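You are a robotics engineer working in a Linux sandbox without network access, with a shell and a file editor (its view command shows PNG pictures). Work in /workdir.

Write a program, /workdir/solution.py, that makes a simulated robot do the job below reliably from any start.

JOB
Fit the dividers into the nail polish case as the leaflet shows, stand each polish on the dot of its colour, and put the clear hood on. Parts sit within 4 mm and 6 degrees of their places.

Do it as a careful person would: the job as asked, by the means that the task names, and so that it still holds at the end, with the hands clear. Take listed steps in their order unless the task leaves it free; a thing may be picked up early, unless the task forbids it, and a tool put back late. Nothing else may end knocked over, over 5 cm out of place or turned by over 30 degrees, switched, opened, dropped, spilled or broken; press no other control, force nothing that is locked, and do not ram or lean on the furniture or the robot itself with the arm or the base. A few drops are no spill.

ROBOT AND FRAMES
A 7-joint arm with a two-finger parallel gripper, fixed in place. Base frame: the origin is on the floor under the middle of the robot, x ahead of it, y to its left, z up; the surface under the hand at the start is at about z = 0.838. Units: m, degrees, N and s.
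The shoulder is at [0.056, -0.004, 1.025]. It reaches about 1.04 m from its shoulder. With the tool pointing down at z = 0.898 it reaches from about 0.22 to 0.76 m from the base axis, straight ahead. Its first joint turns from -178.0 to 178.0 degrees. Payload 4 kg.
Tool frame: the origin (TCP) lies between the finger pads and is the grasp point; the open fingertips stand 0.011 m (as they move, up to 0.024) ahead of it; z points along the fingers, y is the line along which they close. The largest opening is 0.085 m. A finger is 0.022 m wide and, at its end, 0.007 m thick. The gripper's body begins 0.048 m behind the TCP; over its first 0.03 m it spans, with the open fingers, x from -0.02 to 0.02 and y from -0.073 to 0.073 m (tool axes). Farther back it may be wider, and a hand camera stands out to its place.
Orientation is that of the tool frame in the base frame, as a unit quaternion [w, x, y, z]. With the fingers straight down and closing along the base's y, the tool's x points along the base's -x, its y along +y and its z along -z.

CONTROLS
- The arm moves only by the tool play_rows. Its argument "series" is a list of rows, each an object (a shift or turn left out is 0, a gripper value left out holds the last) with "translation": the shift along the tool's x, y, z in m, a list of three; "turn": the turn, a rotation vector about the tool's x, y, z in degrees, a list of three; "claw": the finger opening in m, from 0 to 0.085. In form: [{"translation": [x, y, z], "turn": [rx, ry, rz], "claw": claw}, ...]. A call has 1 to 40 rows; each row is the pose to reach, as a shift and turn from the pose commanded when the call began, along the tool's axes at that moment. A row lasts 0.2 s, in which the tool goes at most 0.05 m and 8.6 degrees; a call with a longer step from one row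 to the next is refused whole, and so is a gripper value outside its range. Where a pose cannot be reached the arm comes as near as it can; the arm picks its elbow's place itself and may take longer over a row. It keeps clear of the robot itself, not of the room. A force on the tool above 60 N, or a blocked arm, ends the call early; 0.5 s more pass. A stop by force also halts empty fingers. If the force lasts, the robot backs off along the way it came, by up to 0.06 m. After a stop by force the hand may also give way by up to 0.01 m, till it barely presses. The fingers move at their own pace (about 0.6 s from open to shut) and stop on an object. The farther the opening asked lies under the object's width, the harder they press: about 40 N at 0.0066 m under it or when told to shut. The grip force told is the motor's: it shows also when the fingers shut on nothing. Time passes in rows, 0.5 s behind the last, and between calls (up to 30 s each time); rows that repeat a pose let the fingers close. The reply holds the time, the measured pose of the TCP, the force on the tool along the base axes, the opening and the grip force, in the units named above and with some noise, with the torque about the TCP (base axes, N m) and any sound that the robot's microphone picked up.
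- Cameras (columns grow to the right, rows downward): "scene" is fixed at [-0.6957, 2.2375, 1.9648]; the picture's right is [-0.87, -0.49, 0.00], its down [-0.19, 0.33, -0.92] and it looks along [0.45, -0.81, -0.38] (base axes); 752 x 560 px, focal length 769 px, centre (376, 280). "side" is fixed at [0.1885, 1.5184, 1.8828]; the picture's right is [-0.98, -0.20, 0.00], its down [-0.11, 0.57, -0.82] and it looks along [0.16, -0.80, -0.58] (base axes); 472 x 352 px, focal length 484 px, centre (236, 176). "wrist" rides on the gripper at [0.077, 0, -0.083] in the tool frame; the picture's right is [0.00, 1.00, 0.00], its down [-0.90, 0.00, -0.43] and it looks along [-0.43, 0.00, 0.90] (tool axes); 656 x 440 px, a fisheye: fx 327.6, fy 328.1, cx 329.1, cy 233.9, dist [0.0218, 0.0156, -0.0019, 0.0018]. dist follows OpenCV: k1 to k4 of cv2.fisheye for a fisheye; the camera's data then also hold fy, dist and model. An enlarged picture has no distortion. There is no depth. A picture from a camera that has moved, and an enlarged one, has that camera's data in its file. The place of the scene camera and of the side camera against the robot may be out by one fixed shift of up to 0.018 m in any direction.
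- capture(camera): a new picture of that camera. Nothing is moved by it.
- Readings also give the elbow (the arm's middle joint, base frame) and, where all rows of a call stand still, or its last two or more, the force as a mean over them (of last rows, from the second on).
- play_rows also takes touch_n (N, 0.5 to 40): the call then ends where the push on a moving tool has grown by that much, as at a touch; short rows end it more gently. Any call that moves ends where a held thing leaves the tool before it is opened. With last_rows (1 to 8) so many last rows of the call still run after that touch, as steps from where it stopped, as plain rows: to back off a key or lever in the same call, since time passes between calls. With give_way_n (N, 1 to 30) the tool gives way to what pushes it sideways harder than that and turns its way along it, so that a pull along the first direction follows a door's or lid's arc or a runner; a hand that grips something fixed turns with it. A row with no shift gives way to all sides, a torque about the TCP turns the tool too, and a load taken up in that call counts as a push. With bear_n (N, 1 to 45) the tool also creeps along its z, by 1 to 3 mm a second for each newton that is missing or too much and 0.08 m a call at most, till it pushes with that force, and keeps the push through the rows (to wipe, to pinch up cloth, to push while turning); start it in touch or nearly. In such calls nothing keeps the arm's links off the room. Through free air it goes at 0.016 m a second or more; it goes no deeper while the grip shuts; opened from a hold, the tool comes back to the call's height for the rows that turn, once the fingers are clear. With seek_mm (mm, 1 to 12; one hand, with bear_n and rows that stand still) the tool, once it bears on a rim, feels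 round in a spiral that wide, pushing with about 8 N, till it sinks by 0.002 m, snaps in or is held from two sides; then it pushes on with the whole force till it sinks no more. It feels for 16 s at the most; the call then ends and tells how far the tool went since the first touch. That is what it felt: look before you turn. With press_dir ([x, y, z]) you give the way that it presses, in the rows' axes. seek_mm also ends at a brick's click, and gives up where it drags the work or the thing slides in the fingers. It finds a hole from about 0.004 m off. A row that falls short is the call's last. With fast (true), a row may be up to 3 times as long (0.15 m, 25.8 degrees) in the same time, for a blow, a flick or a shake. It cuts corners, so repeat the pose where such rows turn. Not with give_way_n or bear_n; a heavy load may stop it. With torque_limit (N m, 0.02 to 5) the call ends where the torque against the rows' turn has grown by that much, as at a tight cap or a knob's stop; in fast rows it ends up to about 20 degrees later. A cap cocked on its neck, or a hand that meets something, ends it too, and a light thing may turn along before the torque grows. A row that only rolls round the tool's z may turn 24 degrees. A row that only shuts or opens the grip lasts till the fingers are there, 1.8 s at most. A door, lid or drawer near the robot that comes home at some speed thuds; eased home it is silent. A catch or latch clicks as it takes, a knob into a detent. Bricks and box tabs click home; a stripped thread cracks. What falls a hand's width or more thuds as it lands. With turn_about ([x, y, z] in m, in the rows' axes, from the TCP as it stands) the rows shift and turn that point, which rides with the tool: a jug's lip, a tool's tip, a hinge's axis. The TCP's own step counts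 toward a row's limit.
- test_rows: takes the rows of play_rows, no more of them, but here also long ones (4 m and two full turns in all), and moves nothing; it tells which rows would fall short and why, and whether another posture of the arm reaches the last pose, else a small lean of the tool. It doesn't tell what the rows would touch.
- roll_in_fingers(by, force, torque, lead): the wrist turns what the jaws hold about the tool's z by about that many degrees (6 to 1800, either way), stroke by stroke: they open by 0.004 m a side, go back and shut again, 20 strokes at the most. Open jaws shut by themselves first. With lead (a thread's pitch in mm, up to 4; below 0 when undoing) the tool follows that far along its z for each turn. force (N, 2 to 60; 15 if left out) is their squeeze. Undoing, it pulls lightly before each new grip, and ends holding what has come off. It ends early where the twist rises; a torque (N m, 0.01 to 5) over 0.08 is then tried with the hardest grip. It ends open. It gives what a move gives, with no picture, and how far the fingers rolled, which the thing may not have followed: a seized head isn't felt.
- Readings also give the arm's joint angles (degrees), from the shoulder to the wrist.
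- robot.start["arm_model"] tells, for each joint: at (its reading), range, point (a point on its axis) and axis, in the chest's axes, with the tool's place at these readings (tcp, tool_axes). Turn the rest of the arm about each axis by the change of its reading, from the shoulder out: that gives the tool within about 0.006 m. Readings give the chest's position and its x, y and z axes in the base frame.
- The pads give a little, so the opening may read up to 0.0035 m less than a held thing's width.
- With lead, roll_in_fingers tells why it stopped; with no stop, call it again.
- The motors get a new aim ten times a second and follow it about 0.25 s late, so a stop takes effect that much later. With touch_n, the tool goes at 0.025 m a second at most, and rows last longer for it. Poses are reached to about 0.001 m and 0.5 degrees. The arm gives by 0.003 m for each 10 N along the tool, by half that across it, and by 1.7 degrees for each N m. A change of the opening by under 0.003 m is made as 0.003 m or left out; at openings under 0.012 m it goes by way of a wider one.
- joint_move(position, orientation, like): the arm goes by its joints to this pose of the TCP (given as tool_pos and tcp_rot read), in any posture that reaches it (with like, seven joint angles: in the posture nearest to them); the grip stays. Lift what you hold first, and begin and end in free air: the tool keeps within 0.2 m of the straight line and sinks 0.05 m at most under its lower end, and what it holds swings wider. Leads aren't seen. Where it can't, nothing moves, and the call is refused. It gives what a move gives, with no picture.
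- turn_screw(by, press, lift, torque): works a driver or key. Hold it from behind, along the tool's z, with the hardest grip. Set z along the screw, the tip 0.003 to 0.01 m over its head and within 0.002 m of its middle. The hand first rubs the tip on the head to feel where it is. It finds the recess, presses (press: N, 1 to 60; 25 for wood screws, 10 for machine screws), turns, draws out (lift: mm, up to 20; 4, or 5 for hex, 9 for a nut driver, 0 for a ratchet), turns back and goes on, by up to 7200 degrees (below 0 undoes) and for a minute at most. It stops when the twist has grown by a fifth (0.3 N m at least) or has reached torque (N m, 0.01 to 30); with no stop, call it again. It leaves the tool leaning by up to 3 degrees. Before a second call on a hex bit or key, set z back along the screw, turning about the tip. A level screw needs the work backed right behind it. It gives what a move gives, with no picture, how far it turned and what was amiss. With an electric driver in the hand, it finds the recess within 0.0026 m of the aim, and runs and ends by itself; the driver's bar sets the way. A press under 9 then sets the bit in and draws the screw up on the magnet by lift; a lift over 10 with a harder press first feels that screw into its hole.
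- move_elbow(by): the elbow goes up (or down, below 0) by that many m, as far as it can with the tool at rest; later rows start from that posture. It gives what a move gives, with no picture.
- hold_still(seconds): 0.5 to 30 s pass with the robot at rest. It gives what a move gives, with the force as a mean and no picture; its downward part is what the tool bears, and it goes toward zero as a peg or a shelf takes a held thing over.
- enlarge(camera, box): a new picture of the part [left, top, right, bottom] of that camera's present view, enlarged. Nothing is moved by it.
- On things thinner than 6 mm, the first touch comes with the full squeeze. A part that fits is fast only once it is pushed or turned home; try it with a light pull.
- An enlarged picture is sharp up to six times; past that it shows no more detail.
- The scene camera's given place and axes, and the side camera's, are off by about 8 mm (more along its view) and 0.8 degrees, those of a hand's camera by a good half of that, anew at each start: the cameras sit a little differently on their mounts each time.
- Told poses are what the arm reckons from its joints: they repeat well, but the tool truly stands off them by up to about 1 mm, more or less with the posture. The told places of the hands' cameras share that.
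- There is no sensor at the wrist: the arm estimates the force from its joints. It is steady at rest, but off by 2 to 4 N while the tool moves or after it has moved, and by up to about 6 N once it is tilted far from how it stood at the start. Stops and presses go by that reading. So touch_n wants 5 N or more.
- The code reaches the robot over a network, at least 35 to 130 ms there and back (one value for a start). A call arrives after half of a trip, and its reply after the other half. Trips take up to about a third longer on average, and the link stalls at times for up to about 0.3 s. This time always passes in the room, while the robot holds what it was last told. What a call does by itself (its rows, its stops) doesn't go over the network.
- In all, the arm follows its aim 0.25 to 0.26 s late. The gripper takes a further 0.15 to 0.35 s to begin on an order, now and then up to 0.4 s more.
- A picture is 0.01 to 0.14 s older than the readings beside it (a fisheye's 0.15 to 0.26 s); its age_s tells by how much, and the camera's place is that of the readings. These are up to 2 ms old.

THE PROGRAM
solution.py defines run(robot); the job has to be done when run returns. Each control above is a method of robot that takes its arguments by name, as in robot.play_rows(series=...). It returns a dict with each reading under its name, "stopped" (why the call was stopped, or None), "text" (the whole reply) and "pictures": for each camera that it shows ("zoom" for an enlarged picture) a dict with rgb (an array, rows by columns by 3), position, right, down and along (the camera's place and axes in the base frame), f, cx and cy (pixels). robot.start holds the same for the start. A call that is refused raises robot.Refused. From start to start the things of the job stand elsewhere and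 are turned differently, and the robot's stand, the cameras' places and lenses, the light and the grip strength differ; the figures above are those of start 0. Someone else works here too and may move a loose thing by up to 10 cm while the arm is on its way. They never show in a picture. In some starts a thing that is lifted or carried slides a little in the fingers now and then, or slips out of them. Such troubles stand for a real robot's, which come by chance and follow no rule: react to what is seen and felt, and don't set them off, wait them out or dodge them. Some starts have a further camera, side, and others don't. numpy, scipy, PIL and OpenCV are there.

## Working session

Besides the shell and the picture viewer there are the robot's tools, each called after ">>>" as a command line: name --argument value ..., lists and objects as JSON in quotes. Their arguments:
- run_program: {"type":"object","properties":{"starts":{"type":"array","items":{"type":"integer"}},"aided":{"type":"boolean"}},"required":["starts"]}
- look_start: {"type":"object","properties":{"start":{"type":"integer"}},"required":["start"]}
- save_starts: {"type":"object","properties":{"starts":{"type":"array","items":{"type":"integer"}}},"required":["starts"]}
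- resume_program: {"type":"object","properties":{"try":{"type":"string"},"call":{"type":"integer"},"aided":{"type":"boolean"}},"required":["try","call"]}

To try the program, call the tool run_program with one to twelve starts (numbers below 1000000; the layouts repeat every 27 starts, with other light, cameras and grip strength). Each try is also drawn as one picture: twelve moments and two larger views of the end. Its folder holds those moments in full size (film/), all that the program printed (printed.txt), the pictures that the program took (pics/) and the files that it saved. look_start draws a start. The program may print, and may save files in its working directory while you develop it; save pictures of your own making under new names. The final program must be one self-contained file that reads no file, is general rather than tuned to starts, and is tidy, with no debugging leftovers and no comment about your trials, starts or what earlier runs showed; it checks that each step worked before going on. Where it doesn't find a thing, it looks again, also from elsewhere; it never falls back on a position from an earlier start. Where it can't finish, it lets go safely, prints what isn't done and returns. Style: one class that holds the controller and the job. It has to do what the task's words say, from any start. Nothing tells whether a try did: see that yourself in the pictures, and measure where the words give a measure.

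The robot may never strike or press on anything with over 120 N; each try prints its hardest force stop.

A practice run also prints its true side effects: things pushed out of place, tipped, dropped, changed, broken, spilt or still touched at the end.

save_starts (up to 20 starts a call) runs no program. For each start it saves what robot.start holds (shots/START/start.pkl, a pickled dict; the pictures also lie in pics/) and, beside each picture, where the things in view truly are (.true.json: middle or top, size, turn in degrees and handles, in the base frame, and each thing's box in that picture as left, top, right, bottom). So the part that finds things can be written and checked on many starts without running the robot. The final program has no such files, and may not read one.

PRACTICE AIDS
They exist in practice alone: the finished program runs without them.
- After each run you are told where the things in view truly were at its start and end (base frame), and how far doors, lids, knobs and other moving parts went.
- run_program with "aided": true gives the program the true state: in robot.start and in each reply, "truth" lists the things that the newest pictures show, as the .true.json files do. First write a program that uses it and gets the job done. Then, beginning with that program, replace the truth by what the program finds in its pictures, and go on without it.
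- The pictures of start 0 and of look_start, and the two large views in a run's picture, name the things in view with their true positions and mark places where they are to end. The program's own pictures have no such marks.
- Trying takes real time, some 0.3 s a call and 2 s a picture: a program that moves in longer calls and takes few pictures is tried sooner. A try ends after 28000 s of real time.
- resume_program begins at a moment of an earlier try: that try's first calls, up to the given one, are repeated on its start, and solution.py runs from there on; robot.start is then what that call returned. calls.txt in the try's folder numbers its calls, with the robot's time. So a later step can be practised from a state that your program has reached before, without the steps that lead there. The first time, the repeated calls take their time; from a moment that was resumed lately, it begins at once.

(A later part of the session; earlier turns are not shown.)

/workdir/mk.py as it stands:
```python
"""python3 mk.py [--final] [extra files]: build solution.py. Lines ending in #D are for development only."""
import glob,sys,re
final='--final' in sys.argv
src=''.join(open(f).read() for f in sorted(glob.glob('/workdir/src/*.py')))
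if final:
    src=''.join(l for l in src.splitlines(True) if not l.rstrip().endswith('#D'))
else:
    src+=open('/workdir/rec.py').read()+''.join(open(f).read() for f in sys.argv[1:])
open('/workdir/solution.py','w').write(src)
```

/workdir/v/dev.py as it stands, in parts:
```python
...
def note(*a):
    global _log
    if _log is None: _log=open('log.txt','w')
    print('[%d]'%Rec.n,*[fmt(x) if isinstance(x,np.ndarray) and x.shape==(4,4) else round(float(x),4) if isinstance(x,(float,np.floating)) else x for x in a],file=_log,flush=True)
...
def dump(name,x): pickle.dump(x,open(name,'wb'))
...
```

>>> run_program --starts '[255,210,211,212,213,214,215,217]' --aided true

```text
start 255: the program ran to its end; ended at 1247 s after 622 calls; force stops 0; side effects: none; picture: runs/047_start255/film.png
truly, at the start (base frame, m): nail polish case middle [0.524, -0.012, 0.861], turned -91.0 degrees; long grey divider middle [0.61, -0.182, 0.863], turned 4.0 degrees; short brown divider middle [0.616, -0.258, 0.863], turned 4.0 degrees; long grey divider middle [0.613, -0.22, 0.863], turned 4.0 degrees; short brown divider middle [0.619, -0.295, 0.863], turned 4.0 degrees; blue nail polish middle [0.629, 0.184, 0.882], turned -161.0 degrees; yellow nail polish middle [0.491, 0.388, 0.882], turned -118.0 degrees; pink nail polish middle [0.636, 0.262, 0.882], turned 38.0 degrees; teal nail polish middle [0.536, 0.289, 0.882], turned 9.0 degrees; red nail polish middle [0.562, 0.153, 0.882], turned 30.0 degrees; white nail polish middle [0.564, 0.345, 0.882], turned -120.0 degrees; purple nail polish middle [0.559, 0.209, 0.882], turned 99.0 degrees; orange nail polish middle [0.398, 0.209, 0.852], turned -91.0 degrees; green nail polish middle [0.615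, 0.345, 0.882], turned -90.0 degrees; clear hood middle [0.626, -0.395, 0.898], turned -86.0 degrees; polish board middle [0.555, 0.255, 0.842], turned -90.0 degrees
truly, at the end (base frame, m): nail polish case middle [0.524, -0.012, 0.861], turned -91.0 degrees; long grey divider middle [0.544, -0.012, 0.867], turned -91.0 degrees; short brown divider middle [0.524, -0.035, 0.867], turned 179.0 degrees; long grey divider middle [0.504, -0.011, 0.867], turned -91.0 degrees; short brown divider middle [0.525, 0.012, 0.867], turned -1.0 degrees; blue nail polish middle [0.629, 0.184, 0.882], turned -161.0 degrees; yellow nail polish middle [0.491, 0.388, 0.882], turned -118.0 degrees; pink nail polish middle [0.636, 0.262, 0.882], turned 38.0 degrees; teal nail polish middle [0.536, 0.289, 0.882], turned 9.0 degrees; red nail polish middle [0.562, 0.153, 0.882], turned 30.0 degrees; white nail polish middle [0.564, 0.345, 0.882], turned -120.0 degrees; purple nail polish middle [0.559, 0.209, 0.882], turned 99.0 degrees; orange nail polish middle [0.398, 0.209, 0.852], turned -91.0 degrees; green nail polish middle [0.615, 0.345, 0.882], turned -90.0 degrees; clear hood middle [0.394, -0.334, 0.89], turned -85.0 degrees; straightener jaw middle [0.75, -0.071, 0.886], turned to 8.0 degrees (shut 0.0, open 8.0)
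truly, parts that move: wax warmer dial turns from 0 (shut) to 180 (open) degrees: 0 at the start, 0 to 0 on the way, 0 at the end; straightener jaw turns from 0 (shut) to 8 (open) degrees: 8 at the start, 8 to 8 on the way, 8 at the end; steamer nozzle turns from 0 (shut) to 30 (open) degrees: -0 at the start, -0 to -0 on the way, -0 at the end; make-up mirror head turns from 0 (shut) to 25 (open) degrees: 0 at the start, 0 to 0 on the way, 0 at the end; hair straightener switch slides from 0 (shut) to 10 (open) mm: 0 at the start, 0 to 0 on the way, 0 at the end
Trouble: the grey 1 part slipped out of the fingers
Trouble: the brown 1 part slipped out of the fingers
Trouble: the brown 2 part slipped out of the fingers
Trouble: the brown 2 part slipped out of the fingers
The case is assembled.

start 210: the program ran to its end; ended at 665 s after 361 calls; force stops 0; side effects: none; picture: runs/047_start210/film.png
truly, at the start (base frame, m): nail polish case middle [0.401, 0.385, 0.861], turned -36.0 degrees; long grey divider middle [0.518, 0.299, 0.863], turned 48.0 degrees; short brown divider middle [0.575, 0.248, 0.863], turned 48.0 degrees; long grey divider middle [0.547, 0.274, 0.863], turned 48.0 degrees; short brown divider middle [0.603, 0.223, 0.863], turned 48.0 degrees; blue nail polish middle [0.121, 0.652, 0.882], turned -45.0 degrees; yellow nail polish middle [0.367, 0.605, 0.882], turned -33.0 degrees; pink nail polish middle [0.23, 0.552, 0.882], turned 56.0 degrees; teal nail polish middle [0.248, 0.411, 0.852], turned 130.0 degrees; red nail polish middle [0.228, 0.667, 0.882], turned 114.0 degrees; white nail polish middle [0.255, 0.606, 0.882], turned 1.0 degrees; purple nail polish middle [0.333, 0.555, 0.882], turned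 -113.0 degrees; orange nail polish middle [0.295, 0.645, 0.882], turned 60.0 degrees; green nail polish middle [0.195, 0.618, 0.882], turned -130.0 degrees; clear hood middle [0.677, 0.156, 0.898], turned -42.0 degrees; polish board middle [0.247, 0.608, 0.842], turned -45.0 degrees
truly, at the end (base frame, m): nail polish case middle [0.401, 0.385, 0.861], turned -36.0 degrees; long grey divider middle [0.413, 0.401, 0.867], turned -36.0 degrees; short brown divider middle [0.42, 0.372, 0.867], turned 54.0 degrees; long grey divider middle [0.389, 0.369, 0.867], turned -36.0 degrees; short brown divider middle [0.382, 0.399, 0.867], turned 54.0 degrees; blue nail polish middle [0.121, 0.652, 0.882], turned -45.0 degrees; yellow nail polish middle [0.367, 0.605, 0.882], turned -33.0 degrees; pink nail polish middle [0.23, 0.552, 0.882], turned 56.0 degrees; teal nail polish middle [0.248, 0.411, 0.852], turned 130.0 degrees; red nail polish middle [0.228, 0.667, 0.882], turned 114.0 degrees; white nail polish middle [0.255, 0.606, 0.882], turned 1.0 degrees; purple nail polish middle [0.333, 0.555, 0.882], turned -113.0 degrees; orange nail polish middle [0.295, 0.645, 0.882], turned 60.0 degrees; green nail polish middle [0.195, 0.618, 0.882], turned -130.0 degrees; clear hood middle [0.555, -0.022, 0.89], turned -42.0 degrees; divider board middle [0.619, 0.209, 0.848], turned -42.0 degrees
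truly, parts that move: wax warmer dial turns from 0 (shut) to 180 (open) degrees: 0 at the start, 0 to 0 on the way, 0 at the end; straightener jaw turns from 0 (shut) to 8 (open) degrees: 8 at the start, 8 to 8 on the way, 8 at the end; steamer nozzle turns from 0 (shut) to 30 (open) degrees: -0 at the start, -0 to -0 on the way, -0 at the end; make-up mirror head turns from 0 (shut) to 25 (open) degrees: 0 at the start, 0 to 0 on the way, 0 at the end
Trouble: the grey 1 part slipped out of the fingers
Trouble: the grey 2 part slipped out of the fingers
Trouble: the brown 2 part slipped out of the fingers
The case is assembled.

start 211: the program ran to its end; ended at 670 s after 359 calls; force stops 0; side effects: none; picture: runs/047_start211/film.png
truly, at the start (base frame, m): nail polish case middle [0.55, -0.15, 0.861], turned -90.0 degrees; long grey divider middle [0.533, -0.285, 0.863], turned 3.0 degrees; short brown divider middle [0.537, -0.361, 0.863], turned 3.0 degrees; long grey divider middle [0.535, -0.323, 0.863], turned 3.0 degrees; short brown divider middle [0.54, -0.399, 0.863], turned 3.0 degrees; blue nail polish middle [0.47, 0.101, 0.882], turned 129.0 degrees; yellow nail polish middle [0.461, 0.234, 0.882], turned -151.0 degrees; pink nail polish middle [0.542, 0.068, 0.882], turned -151.0 degrees; teal nail polish middle [0.473, 0.039, 0.882], turned -87.0 degrees; red nail polish middle [0.607, 0.016, 0.882], turned -110.0 degrees; white nail polish middle [0.516, 0.17, 0.882], turned -46.0 degrees; purple nail polish middle [0.596, 0.144, 0.882], turned 153.0 degrees; orange nail polish middle [0.551, -0.033, 0.882], turned 107.0 degrees; green nail polish middle [0.607, 0.209, 0.882], turned -166.0 degrees; clear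 hood middle [0.545, -0.499, 0.898], turned -87.0 degrees; polish board middle [0.528, 0.102, 0.842], turned -87.0 degrees
truly, at the end (base frame, m): nail polish case middle [0.55, -0.15, 0.861], turned -90.0 degrees; long grey divider middle [0.57, -0.15, 0.867], turned -90.0 degrees; short brown divider middle [0.55, -0.173, 0.867], turned 0.0 degrees; long grey divider middle [0.53, -0.15, 0.867], turned -90.0 degrees; short brown divider middle [0.55, -0.127, 0.867], turned 180.0 degrees; blue nail polish middle [0.47, 0.101, 0.882], turned 129.0 degrees; yellow nail polish middle [0.461, 0.234, 0.882], turned -151.0 degrees; pink nail polish middle [0.542, 0.068, 0.882], turned -151.0 degrees; teal nail polish middle [0.473, 0.039, 0.882], turned -87.0 degrees; red nail polish middle [0.607, 0.016, 0.882], turned -110.0 degrees; white nail polish middle [0.516, 0.17, 0.882], turned -46.0 degrees; purple nail polish middle [0.596, 0.144, 0.882], turned 153.0 degrees; orange nail polish middle [0.551, -0.033, 0.882], turned 107.0 degrees; green nail polish middle [0.607, 0.209, 0.882], turned -166.0 degrees; clear hood middle [0.33, -0.474, 0.89], turned -88.0 degrees; divider board middle [0.541, -0.421, 0.848], turned -87.0 degrees
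truly, parts that move: wax warmer dial turns from 0 (shut) to 180 (open) degrees: 0 at the start, 0 to 0 on the way, 0 at the end; straightener jaw turns from 0 (shut) to 8 (open) degrees: 8 at the start, 8 to 8 on the way, 8 at the end; steamer nozzle turns from 0 (shut) to 30 (open) degrees: -0 at the start, -0 to -0 on the way, -0 at the end; make-up mirror head turns from 0 (shut) to 25 (open) degrees: 0 at the start, 0 to 0 on the way, 0 at the end
Trouble: the grey 1 part slipped out of the fingers
Trouble: the grey 2 part slipped out of the fingers
Trouble: the brown 2 part slipped out of the fingers
The case is assembled.

start 212: the program ran to its end; ended at 655 s after 341 calls; force stops 0; side effects: none; picture: runs/047_start212/film.png
truly, at the start (base frame, m): nail polish case middle [0.515, 0.361, 0.861], turned -41.0 degrees; long grey divider middle [0.627, 0.253, 0.863], turned 44.0 degrees; short brown divider middle [0.679, 0.198, 0.863], turned 44.0 degrees; long grey divider middle [0.653, 0.226, 0.863], turned 44.0 degrees; short brown divider middle [0.705, 0.171, 0.863], turned 44.0 degrees; blue nail polish middle [0.373, 0.49, 0.882], turned 135.0 degrees; yellow nail polish middle [0.297, 0.528, 0.882], turned 166.0 degrees; pink nail polish middle [0.351, 0.656, 0.882], turned 114.0 degrees; teal nail polish middle [0.488, 0.512, 0.882], turned 111.0 degrees; red nail polish middle [0.382, 0.419, 0.882], turned 46.0 degrees; white nail polish middle [0.267, 0.675, 0.882], turned 71.0 degrees; purple nail polish middle [0.444, 0.467, 0.882], turned -56.0 degrees; orange nail polish middle [0.366, 0.573, 0.882], turned -160.0 degrees; green nail polish middle [0.46, 0.562, 0.882], turned 96.0 degrees; clear hood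 middle [0.774, 0.099, 0.898], turned -46.0 degrees; polish board middle [0.347, 0.56, 0.842], turned -45.0 degrees
truly, at the end (base frame, m): nail polish case middle [0.515, 0.361, 0.861], turned -41.0 degrees; long grey divider middle [0.529, 0.376, 0.867], turned -41.0 degrees; short brown divider middle [0.534, 0.346, 0.867], turned 49.0 degrees; long grey divider middle [0.503, 0.346, 0.867], turned -41.0 degrees; short brown divider middle [0.498, 0.376, 0.867], turned 49.0 degrees; blue nail polish middle [0.373, 0.49, 0.882], turned 135.0 degrees; yellow nail polish middle [0.297, 0.528, 0.882], turned 166.0 degrees; pink nail polish middle [0.351, 0.656, 0.882], turned 114.0 degrees; teal nail polish middle [0.488, 0.512, 0.882], turned 111.0 degrees; red nail polish middle [0.382, 0.419, 0.882], turned 46.0 degrees; white nail polish middle [0.267, 0.675, 0.882], turned 71.0 degrees; purple nail polish middle [0.444, 0.467, 0.882], turned -56.0 degrees; orange nail polish middle [0.366, 0.573, 0.882], turned -160.0 degrees; green nail polish middle [0.46, 0.562, 0.882], turned 96.0 degrees; clear hood middle [0.627, -0.038, 0.89], turned -47.0 degrees; divider board middle [0.72, 0.155, 0.848], turned -46.0 degrees
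truly, parts that move: wax warmer dial turns from 0 (shut) to 180 (open) degrees: 0 at the start, 0 to 0 on the way, 0 at the end; straightener jaw turns from 0 (shut) to 8 (open) degrees: 8 at the start, 8 to 8 on the way, 8 at the end; steamer nozzle turns from 0 (shut) to 30 (open) degrees: -0 at the start, -0 to -0 on the way, -0 at the end; make-up mirror head turns from 0 (shut) to 25 (open) degrees: 0 at the start, 0 to 0 on the way, 0 at the end; hair straightener switch slides from 0 (shut) to 10 (open) mm: 0 at the start, 0 to 0 on the way, 0 at the end
Trouble: the grey 1 part slipped out of the fingers
Trouble: the grey 2 part slipped out of the fingers
Trouble: the brown 1 part slipped out of the fingers
The case is assembled.

start 213: the program ran to its end; ended at 631 s after 341 calls; force stops 0; side effects: none; picture: runs/047_start213/film.png
truly, at the start (base frame, m): nail polish case middle [0.406, 0.406, 0.861], turned -43.0 degrees; long grey divider middle [0.513, 0.306, 0.863], turned 42.0 degrees; short brown divider middle [0.563, 0.25, 0.863], turned 42.0 degrees; long grey divider middle [0.538, 0.278, 0.863], turned 42.0 degrees; short brown divider middle [0.588, 0.221, 0.863], turned 42.0 degrees; blue nail polish middle [0.174, 0.811, 0.853], turned 44.0 degrees; yellow nail polish middle [0.129, 0.527, 0.852], turned 134.0 degrees; pink nail polish middle [0.225, 0.583, 0.882], turned 56.0 degrees; teal nail polish middle [0.372, 0.561, 0.882], turned -34.0 degrees; red nail polish middle [0.269, 0.474, 0.882], turned -174.0 degrees; white nail polish middle [0.247, 0.535, 0.882], turned 166.0 degrees; purple nail polish middle [0.107, 0.66, 0.882], turned -141.0 degrees; orange nail polish middle [0.342, 0.633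, 0.882], turned 48.0 degrees; green nail polish middle [0.169, 0.687, 0.882], turned 134.0 degrees; clear hood middle [0.655, 0.146, 0.898], turned -48.0 degrees; divider board middle [0.603, 0.205, 0.848], turned -48.0 degrees
truly, at the end (base frame, m): nail polish case middle [0.406, 0.406, 0.861], turned -43.0 degrees; long grey divider middle [0.42, 0.421, 0.867], turned 137.0 degrees; short brown divider middle [0.423, 0.391, 0.867], turned 47.0 degrees; long grey divider middle [0.393, 0.391, 0.867], turned 138.0 degrees; short brown divider middle [0.389, 0.422, 0.867], turned 47.0 degrees; blue nail polish middle [0.174, 0.811, 0.853], turned 44.0 degrees; yellow nail polish middle [0.129, 0.527, 0.852], turned 134.0 degrees; pink nail polish middle [0.225, 0.583, 0.882], turned 56.0 degrees; teal nail polish middle [0.372, 0.561, 0.882], turned -34.0 degrees; red nail polish middle [0.269, 0.474, 0.882], turned -174.0 degrees; white nail polish middle [0.247, 0.535, 0.882], turned 166.0 degrees; purple nail polish middle [0.107, 0.66, 0.882], turned -141.0 degrees; orange nail polish middle [0.342, 0.633, 0.882], turned 48.0 degrees; green nail polish middle [0.169, 0.687, 0.882], turned 134.0 degrees; clear hood middle [0.485, 0.027, 0.89], turned -48.0 degrees; divider board middle [0.603, 0.205, 0.848], turned -48.0 degrees
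truly, parts that move: wax warmer dial turns from 0 (shut) to 180 (open) degrees: 0 at the start, 0 to 0 on the way, 0 at the end; straightener jaw turns from 0 (shut) to 8 (open) degrees: 8 at the start, 8 to 8 on the way, 8 at the end; steamer nozzle turns from 0 (shut) to 30 (open) degrees: -0 at the start, -0 to -0 on the way, -0 at the end; make-up mirror head turns from 0 (shut) to 25 (open) degrees: 0 at the start, 0 to 0 on the way, 0 at the end
Trouble: the grey 1 part slipped out of the fingers
Trouble: the grey 2 part slipped out of the fingers
Trouble: the brown 2 part slipped out of the fingers
The case is assembled.

start 214: the program ran to its end; ended at 622 s after 342 calls; force stops 0; side effects: none; picture: runs/047_start214/film.png
truly, at the start (base frame, m): nail polish case middle [0.539, -0.045, 0.861], turned -95.0 degrees; long grey divider middle [0.484, -0.19, 0.863], turned 5.0 degrees; short brown divider middle [0.491, -0.266, 0.863], turned 5.0 degrees; long grey divider middle [0.487, -0.228, 0.863], turned 5.0 degrees; short brown divider middle [0.494, -0.303, 0.863], turned 5.0 degrees; blue nail polish middle [0.469, 0.155, 0.882], turned 29.0 degrees; yellow nail polish middle [0.616, 0.198, 0.882], turned -49.0 degrees; pink nail polish middle [0.402, 0.266, 0.852], turned -96.0 degrees; teal nail polish middle [0.573, 0.35, 0.882], turned 18.0 degrees; red nail polish middle [0.485, 0.101, 0.882], turned -93.0 degrees; white nail polish middle [0.544, 0.187, 0.882], turned -96.0 degrees; purple nail polish middle [0.596, 0.268, 0.882], turned -162.0 degrees; orange nail polish middle [0.548, 0.098, 0.882], turned -93.0 degrees; green nail polish middle [0.62, 0.125, 0.882], turned 23.0 degrees; clear hood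 middle [0.503, -0.403, 0.898], turned -85.0 degrees; divider board middle [0.496, -0.325, 0.848], turned -85.0 degrees
truly, at the end (base frame, m): nail polish case middle [0.539, -0.045, 0.861], turned -95.0 degrees; long grey divider middle [0.559, -0.047, 0.867], turned -95.0 degrees; short brown divider middle [0.537, -0.068, 0.867], turned -5.0 degrees; long grey divider middle [0.519, -0.043, 0.867], turned -95.0 degrees; short brown divider middle [0.542, -0.022, 0.867], turned -5.0 degrees; blue nail polish middle [0.469, 0.155, 0.882], turned 29.0 degrees; yellow nail polish middle [0.616, 0.198, 0.882], turned -49.0 degrees; pink nail polish middle [0.402, 0.266, 0.852], turned -96.0 degrees; teal nail polish middle [0.573, 0.35, 0.882], turned 18.0 degrees; red nail polish middle [0.485, 0.101, 0.882], turned -93.0 degrees; white nail polish middle [0.544, 0.187, 0.882], turned -96.0 degrees; purple nail polish middle [0.596, 0.268, 0.882], turned -162.0 degrees; orange nail polish middle [0.548, 0.098, 0.882], turned -93.0 degrees; green nail polish middle [0.62, 0.125, 0.882], turned 23.0 degrees; clear hood middle [0.314, -0.49, 0.89], turned -85.0 degrees; divider board middle [0.496, -0.327, 0.848], turned -85.0 degrees
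truly, parts that move: wax warmer dial turns from 0 (shut) to 180 (open) degrees: 0 at the start, 0 to 0 on the way, 0 at the end; straightener jaw turns from 0 (shut) to 8 (open) degrees: 8 at the start, 8 to 8 on the way, 8 at the end; steamer nozzle turns from 0 (shut) to 30 (open) degrees: -0 at the start, -0 to -0 on the way, -0 at the end; make-up mirror head turns from 0 (shut) to 25 (open) degrees: 0 at the start, 0 to 0 on the way, 0 at the end; hair straightener switch slides from 0 (shut) to 10 (open) mm: 0 at the start, 0 to 0 on the way, 0 at the end
Trouble: the grey 1 part slipped out of the fingers
Trouble: the brown 1 part slipped out of the fingers
Trouble: the brown 2 part slipped out of the fingers
The case is assembled.

start 215: the program ran to its end; ended at 1511 s after 728 calls; force stops 0; side effects: none; picture: runs/047_start215/film.png
truly, at the start (base frame, m): nail polish case middle [0.6, -0.15, 0.861], turned -90.0 degrees; long grey divider middle [0.589, -0.285, 0.863], turned -5.0 degrees; short brown divider middle [0.583, -0.361, 0.863], turned -5.0 degrees; long grey divider middle [0.586, -0.323, 0.863], turned -5.0 degrees; short brown divider middle [0.58, -0.399, 0.863], turned -5.0 degrees; blue nail polish middle [0.683, 0.188, 0.882], turned 150.0 degrees; yellow nail polish middle [0.663, 0.238, 0.882], turned 97.0 degrees; pink nail polish middle [0.532, 0.1, 0.882], turned -56.0 degrees; teal nail polish middle [0.662, 0.037, 0.882], turned 160.0 degrees; red nail polish middle [0.522, 0.038, 0.882], turned -152.0 degrees; white nail polish middle [0.615, 0.098, 0.882], turned 47.0 degrees; purple nail polish middle [0.683, 0.091, 0.882], turned 39.0 degrees; orange nail polish middle [0.586, 0.166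, 0.882], turned 30.0 degrees; green nail polish middle [0.686, -0.026, 0.882], turned 87.0 degrees; clear hood middle [0.572, -0.499, 0.898], turned -95.0 degrees; polish board middle [0.605, 0.105, 0.842], turned -90.0 degrees
truly, at the end (base frame, m): nail polish case middle [0.6, -0.15, 0.861], turned -90.0 degrees; long grey divider middle [0.62, -0.15, 0.867], turned 90.0 degrees; short brown divider middle [0.601, -0.173, 0.867], turned 0.0 degrees; long grey divider middle [0.58, -0.15, 0.867], turned 90.0 degrees; short brown divider middle [0.601, -0.127, 0.867], turned 0.0 degrees; blue nail polish middle [0.683, 0.188, 0.882], turned 150.0 degrees; yellow nail polish middle [0.663, 0.238, 0.882], turned 97.0 degrees; pink nail polish middle [0.532, 0.1, 0.882], turned -56.0 degrees; teal nail polish middle [0.662, 0.037, 0.882], turned 160.0 degrees; red nail polish middle [0.522, 0.038, 0.882], turned -152.0 degrees; white nail polish middle [0.615, 0.098, 0.882], turned 47.0 degrees; purple nail polish middle [0.683, 0.091, 0.882], turned 39.0 degrees; orange nail polish middle [0.586, 0.166, 0.882], turned 30.0 degrees; green nail polish middle [0.686, -0.026, 0.882], turned 87.0 degrees; clear hood middle [0.362, -0.474, 0.89], turned -95.0 degrees; divider board middle [0.579, -0.422, 0.848], turned -95.0 degrees
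truly, parts that move: steamer nozzle turns from 0 (shut) to 30 (open) degrees: -0 at the start, -0 to -0 on the way, -0 at the end; wax warmer dial turns from 0 (shut) to 180 (open) degrees: 0 at the start, 0 to 0 on the way, 0 at the end; straightener jaw turns from 0 (shut) to 8 (open) degrees: 8 at the start, 8 to 8 on the way, 8 at the end; make-up mirror head turns from 0 (shut) to 25 (open) degrees: 0 at the start, 0 to 0 on the way, 0 at the end; hair straightener switch slides from 0 (shut) to 10 (open) mm: 0 at the start, 0 to 0 on the way, 0 at the end
Trouble: the grey 1 part slipped out of the fingers
Trouble: the grey 1 part slipped out of the fingers
Trouble: the grey 2 part slipped out of the fingers
Trouble: the grey 2 part slipped out of the fingers
Trouble: the fingers cannot get at the grey 2 part
Trouble: the brown 1 part slipped out of the fingers
Trouble: the brown 2 part slipped out of the fingers
The case is assembled.

start 217: the program ran to its end; ended at 953 s after 467 calls; force stops 0; side effects: none; picture: runs/047_start217/film.png
truly, at the start (base frame, m): nail polish case middle [0.402, 0.385, 0.861], turned -36.0 degrees; long grey divider middle [0.518, 0.3, 0.863], turned 45.0 degrees; short brown divider middle [0.571, 0.246, 0.863], turned 45.0 degrees; long grey divider middle [0.545, 0.273, 0.863], turned 45.0 degrees; short brown divider middle [0.598, 0.219, 0.863], turned 45.0 degrees; blue nail polish middle [0.237, 0.625, 0.882], turned -142.0 degrees; yellow nail polish middle [0.191, 0.457, 0.852], turned 133.0 degrees; pink nail polish middle [0.155, 0.486, 0.852], turned 134.0 degrees; teal nail polish middle [0.389, 0.557, 0.882], turned -97.0 degrees; red nail polish middle [0.291, 0.45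, 0.882], turned -134.0 degrees; white nail polish middle [0.166, 0.697, 0.882], turned -45.0 degrees; purple nail polish middle [0.305, 0.617, 0.882], turned -120.0 degrees; orange nail polish middle [0.26, 0.574, 0.882], turned 138.0 degrees; green nail polish middle [0.251, 0.686, 0.882], turned 67.0 degrees; clear hood middle [0.669, 0.148, 0.898], turned -45.0 degrees; divider board middle [0.614, 0.203, 0.848], turned -45.0 degrees
truly, at the end (base frame, m): nail polish case middle [0.402, 0.385, 0.861], turned -36.0 degrees; long grey divider middle [0.39, 0.369, 0.867], turned 144.0 degrees; short brown divider middle [0.421, 0.372, 0.867], turned 54.0 degrees; long grey divider middle [0.414, 0.401, 0.867], turned -36.0 degrees; short brown divider middle [0.383, 0.399, 0.867], turned -126.0 degrees; blue nail polish middle [0.237, 0.625, 0.882], turned -142.0 degrees; yellow nail polish middle [0.191, 0.457, 0.852], turned 133.0 degrees; pink nail polish middle [0.155, 0.486, 0.852], turned 134.0 degrees; teal nail polish middle [0.389, 0.557, 0.882], turned -97.0 degrees; red nail polish middle [0.291, 0.45, 0.882], turned -134.0 degrees; white nail polish middle [0.166, 0.697, 0.882], turned -45.0 degrees; purple nail polish middle [0.305, 0.617, 0.882], turned -120.0 degrees; orange nail polish middle [0.26, 0.574, 0.882], turned 138.0 degrees; green nail polish middle [0.251, 0.686, 0.882], turned 67.0 degrees; clear hood middle [0.51, 0.014, 0.89], turned -45.0 degrees; divider board middle [0.614, 0.203, 0.848], turned -45.0 degrees
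truly, parts that move: wax warmer dial turns from 0 (shut) to 180 (open) degrees: 0 at the start, 0 to 0 on the way, 0 at the end; straightener jaw turns from 0 (shut) to 8 (open) degrees: 8 at the start, 8 to 8 on the way, 8 at the end; steamer nozzle turns from 0 (shut) to 30 (open) degrees: -0 at the start, -0 to -0 on the way, -0 at the end; make-up mirror head turns from 0 (shut) to 25 (open) degrees: 0 at the start, 0 to 0 on the way, 0 at the end
Trouble: the grey 1 part slipped out of the fingers
Trouble: the grey 2 part slipped out of the fingers
Trouble: the brown 2 part slipped out of the fingers
Trouble: the brown 2 part slipped out of the fingers
The case is assembled.
```

```bash
cd /workdir && diff -r src src_047 && python3 mk.py --final && python3 lint.py && cp solution.py v/sol_048.py && grep -c "#D\|note(\|dump(" solution.py; tail -5 solution.py; cat /tmp/end043.py; ls runs | tail -3
```

```text
unused local rim_outline {'eye'}
undefined set()
2173 lines; >120: 0 >130: 0 max 120
0
        print('Not done:', ', '.join(name for name in STEPS if name not in self.seated) or 'the last check')


def run(robot):
    Fitter(robot).work()
import numpy as np
# case x,y,turn | 4 dividers (grey, brown, grey, brown) x,y,turn | blue yellow pink teal red white purple orange green | hood
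D={
256:((492,-12,6),[(490,8,7),(515,-9,-84),(495,-32,6),(470,-15,-83)],[(487,29),(543,-47),(446,-17),(533,33),(451,-55),(493,-12),(442,23),(497,-51),(538,-8)],(494,-12,6)),
257:((460,341,-41),[(473,357,-41),(477,326,49),(447,327,-41),(443,357,49)],[(486,372),(467,282),(425,372),(520,342),(399,342),(459,343),(451,402),(432,312),(494,312)],(461,342,-41)),
258:((550,0,-90),[(570,0,90),(551,-23,0),(530,0,90),(549,23,0)],[(591,-1),(511,-45),(550,46),(590,-46),(510,46),(549,0),(591,46),(511,0),(550,-46)],(551,0,-90)),
259:((389,460,-45),[(403,474,135),(405,444,45),(375,446,135),(373,477,45)],[(418,489),(393,399),(356,492),(449,456),(329,464),(389,460),(385,520),(360,432),(421,427)],(388,461,-45)),
260:((441,360,-51),[(457,372,129),(456,342,39),(426,347,129),(427,378,-142)],[(472,384),(439,299),(412,395),(501,349),(381,370),(440,359),(443,420),(410,335),(469,322)],(441,360,-52)),
261:((542,-185,-98),[(562,-188,-99),(538,-208,-8),(522,-182,-99),(546,-162,-8)],[(581,-192),(495,-224),(548,-140),(575,-236),(509,-134),(540,-184),(589,-145),(502,-180),(535,-230)],(543,-186,-98)),
262:((442,384,-49),[(458,397,132),(458,367,41),(428,371,131),(428,401,42)],[(471,411),(443,323),(411,419),(502,376),(382,391),(442,384),(441,444),(413,357),(472,349)],(443,385,-48)),
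263:((443,382,-41),[(457,397,-41),(461,367,49),(430,367,-41),(426,397,49)],[(469,412),(452,322),(408,413),(503,382),(382,382),(443,382),(435,443),(417,353),(477,351)],(445,383,-41)),
}
names='blue yellow pink teal red white purple orange green'.split()
P=dict(teal=(46,40),blue=(0,40),purple=(-46,40),green=(46,0),white=(0,0),pink=(-46,0),yellow=(46,-40),orange=(0,-40),red=(-46,-40))
for s,(c,dv,b,h) in D.items():
    a=np.radians(c[2]);R=np.array([[np.cos(a),np.sin(a)],[-np.sin(a),np.cos(a)]])
    L=lambda p:R@(np.array(p[:2],float)-c[:2])
    eb=[np.linalg.norm(L(p)-P[n]) for n,p in zip(names,b)]
    ed=[np.linalg.norm(abs(L(p))-((0,20) if i%2==0 else (23,0))) for i,p in enumerate(dv)]
    ad=[abs((p[2]-c[2]-90*(i%2)+90)%180-90) for i,p in enumerate(dv)]
    print(s,'div %.1f mm %d deg'%(max(ed),max(ad)),'bottle %.1f'%max(eb),'hood %.1f mm %d deg'%(np.linalg.norm(L(h)),abs((h[2]-c[2]+90)%180-90)))
047_start215
047_start217
047_start255
```

```bash
cd /workdir && grep -n "^\s*#" solution.py; grep -n -i "trial\|earlier\|open(\|pickle\|truth\|import " solution.py | head -30; grep -c "^class " solution.py
```

```text
14:# Measures in m. Heights of parts count from their own foot.
33:# The leaflet's order, with each dot's place in the case's own axes.
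37:# A colour's range of hue, how softly that ends, and the saturations at which it is full and gone again.
42:# The layers that show a divider however it lies.
44:# Red, green and blue against the counter's: the case's floor, and the bright surfaces that may burn out in a picture.
58:# ------------------------------------------------------------------ geometry
155:# ------------------------------------------------------------------ pictures
314:# ------------------------------------------------------------------ outlines
315:# An outline gives, for a camera at `eye` in the thing's own axes, points on the thing's edges,
316:# the tangent at each (half the stretch that the point stands for) and the way out of the thing.
467:# ------------------------------------------------------------------ fitting
608:# ------------------------------------------------------------------ finding things
992:# ------------------------------------------------------------------ free space
1215:# ------------------------------------------------------------------ the arm
1280:# ------------------------------------------------------------------ planning
1518:# ------------------------------------------------------------------ the controller and the job
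1522:# The middle of the stretch of the row where the dividers are looked for first.
1524:# Where the camera goes for a survey: along the row, and away from the robot.
1526:# Views of the case that tell the camera's error: the hand's yaw and lean, the distance, the place in the picture.
1529:# Shifts in mm along a part's axes, and turns in degrees, that are tried one by one till the part goes in.
1546:    # -------------------------------------------------------------- moving
1635:    # -------------------------------------------------------------- seeing
1912:    # -------------------------------------------------------------- handling
2:from collections import Counter
3:from contextlib import suppress
4:from itertools import product
5:from types import SimpleNamespace as Record
7:import cv2
8:import numpy as np
9:from scipy import ndimage
10:from scipy.optimize import least_squares
11:from scipy.spatial import cKDTree
12:from scipy.spatial.transform import Rotation
542:            trials = change + width * random.standard_normal((1200, 6)) * random.uniform(0, 1.3, (1200, 1))
543:            at = np.clip(np.round(trials @ slope.T).astype(int) + span, 0, 2 * span)
544:            change = trials[np.argmax(smooth[index, at].sum(1) / weight.sum() - 0.004 * ((total + trials) ** 2).sum(1))]
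592:        def misfit(trial):
593:            errors = [trial[:3] / 0.004, trial[3:6] / 0.007, [(trial[8] - FLOOR) / 0.00005]]
595:                aim(mark_view, trial[:6])
596:                expected = project(mark_view, carry(flat_pose(*trial[6:]), mark_points))
1753:        """Find the dividers of a kind that stand ready. One that doesn't is left the earlier turn."""
1
```

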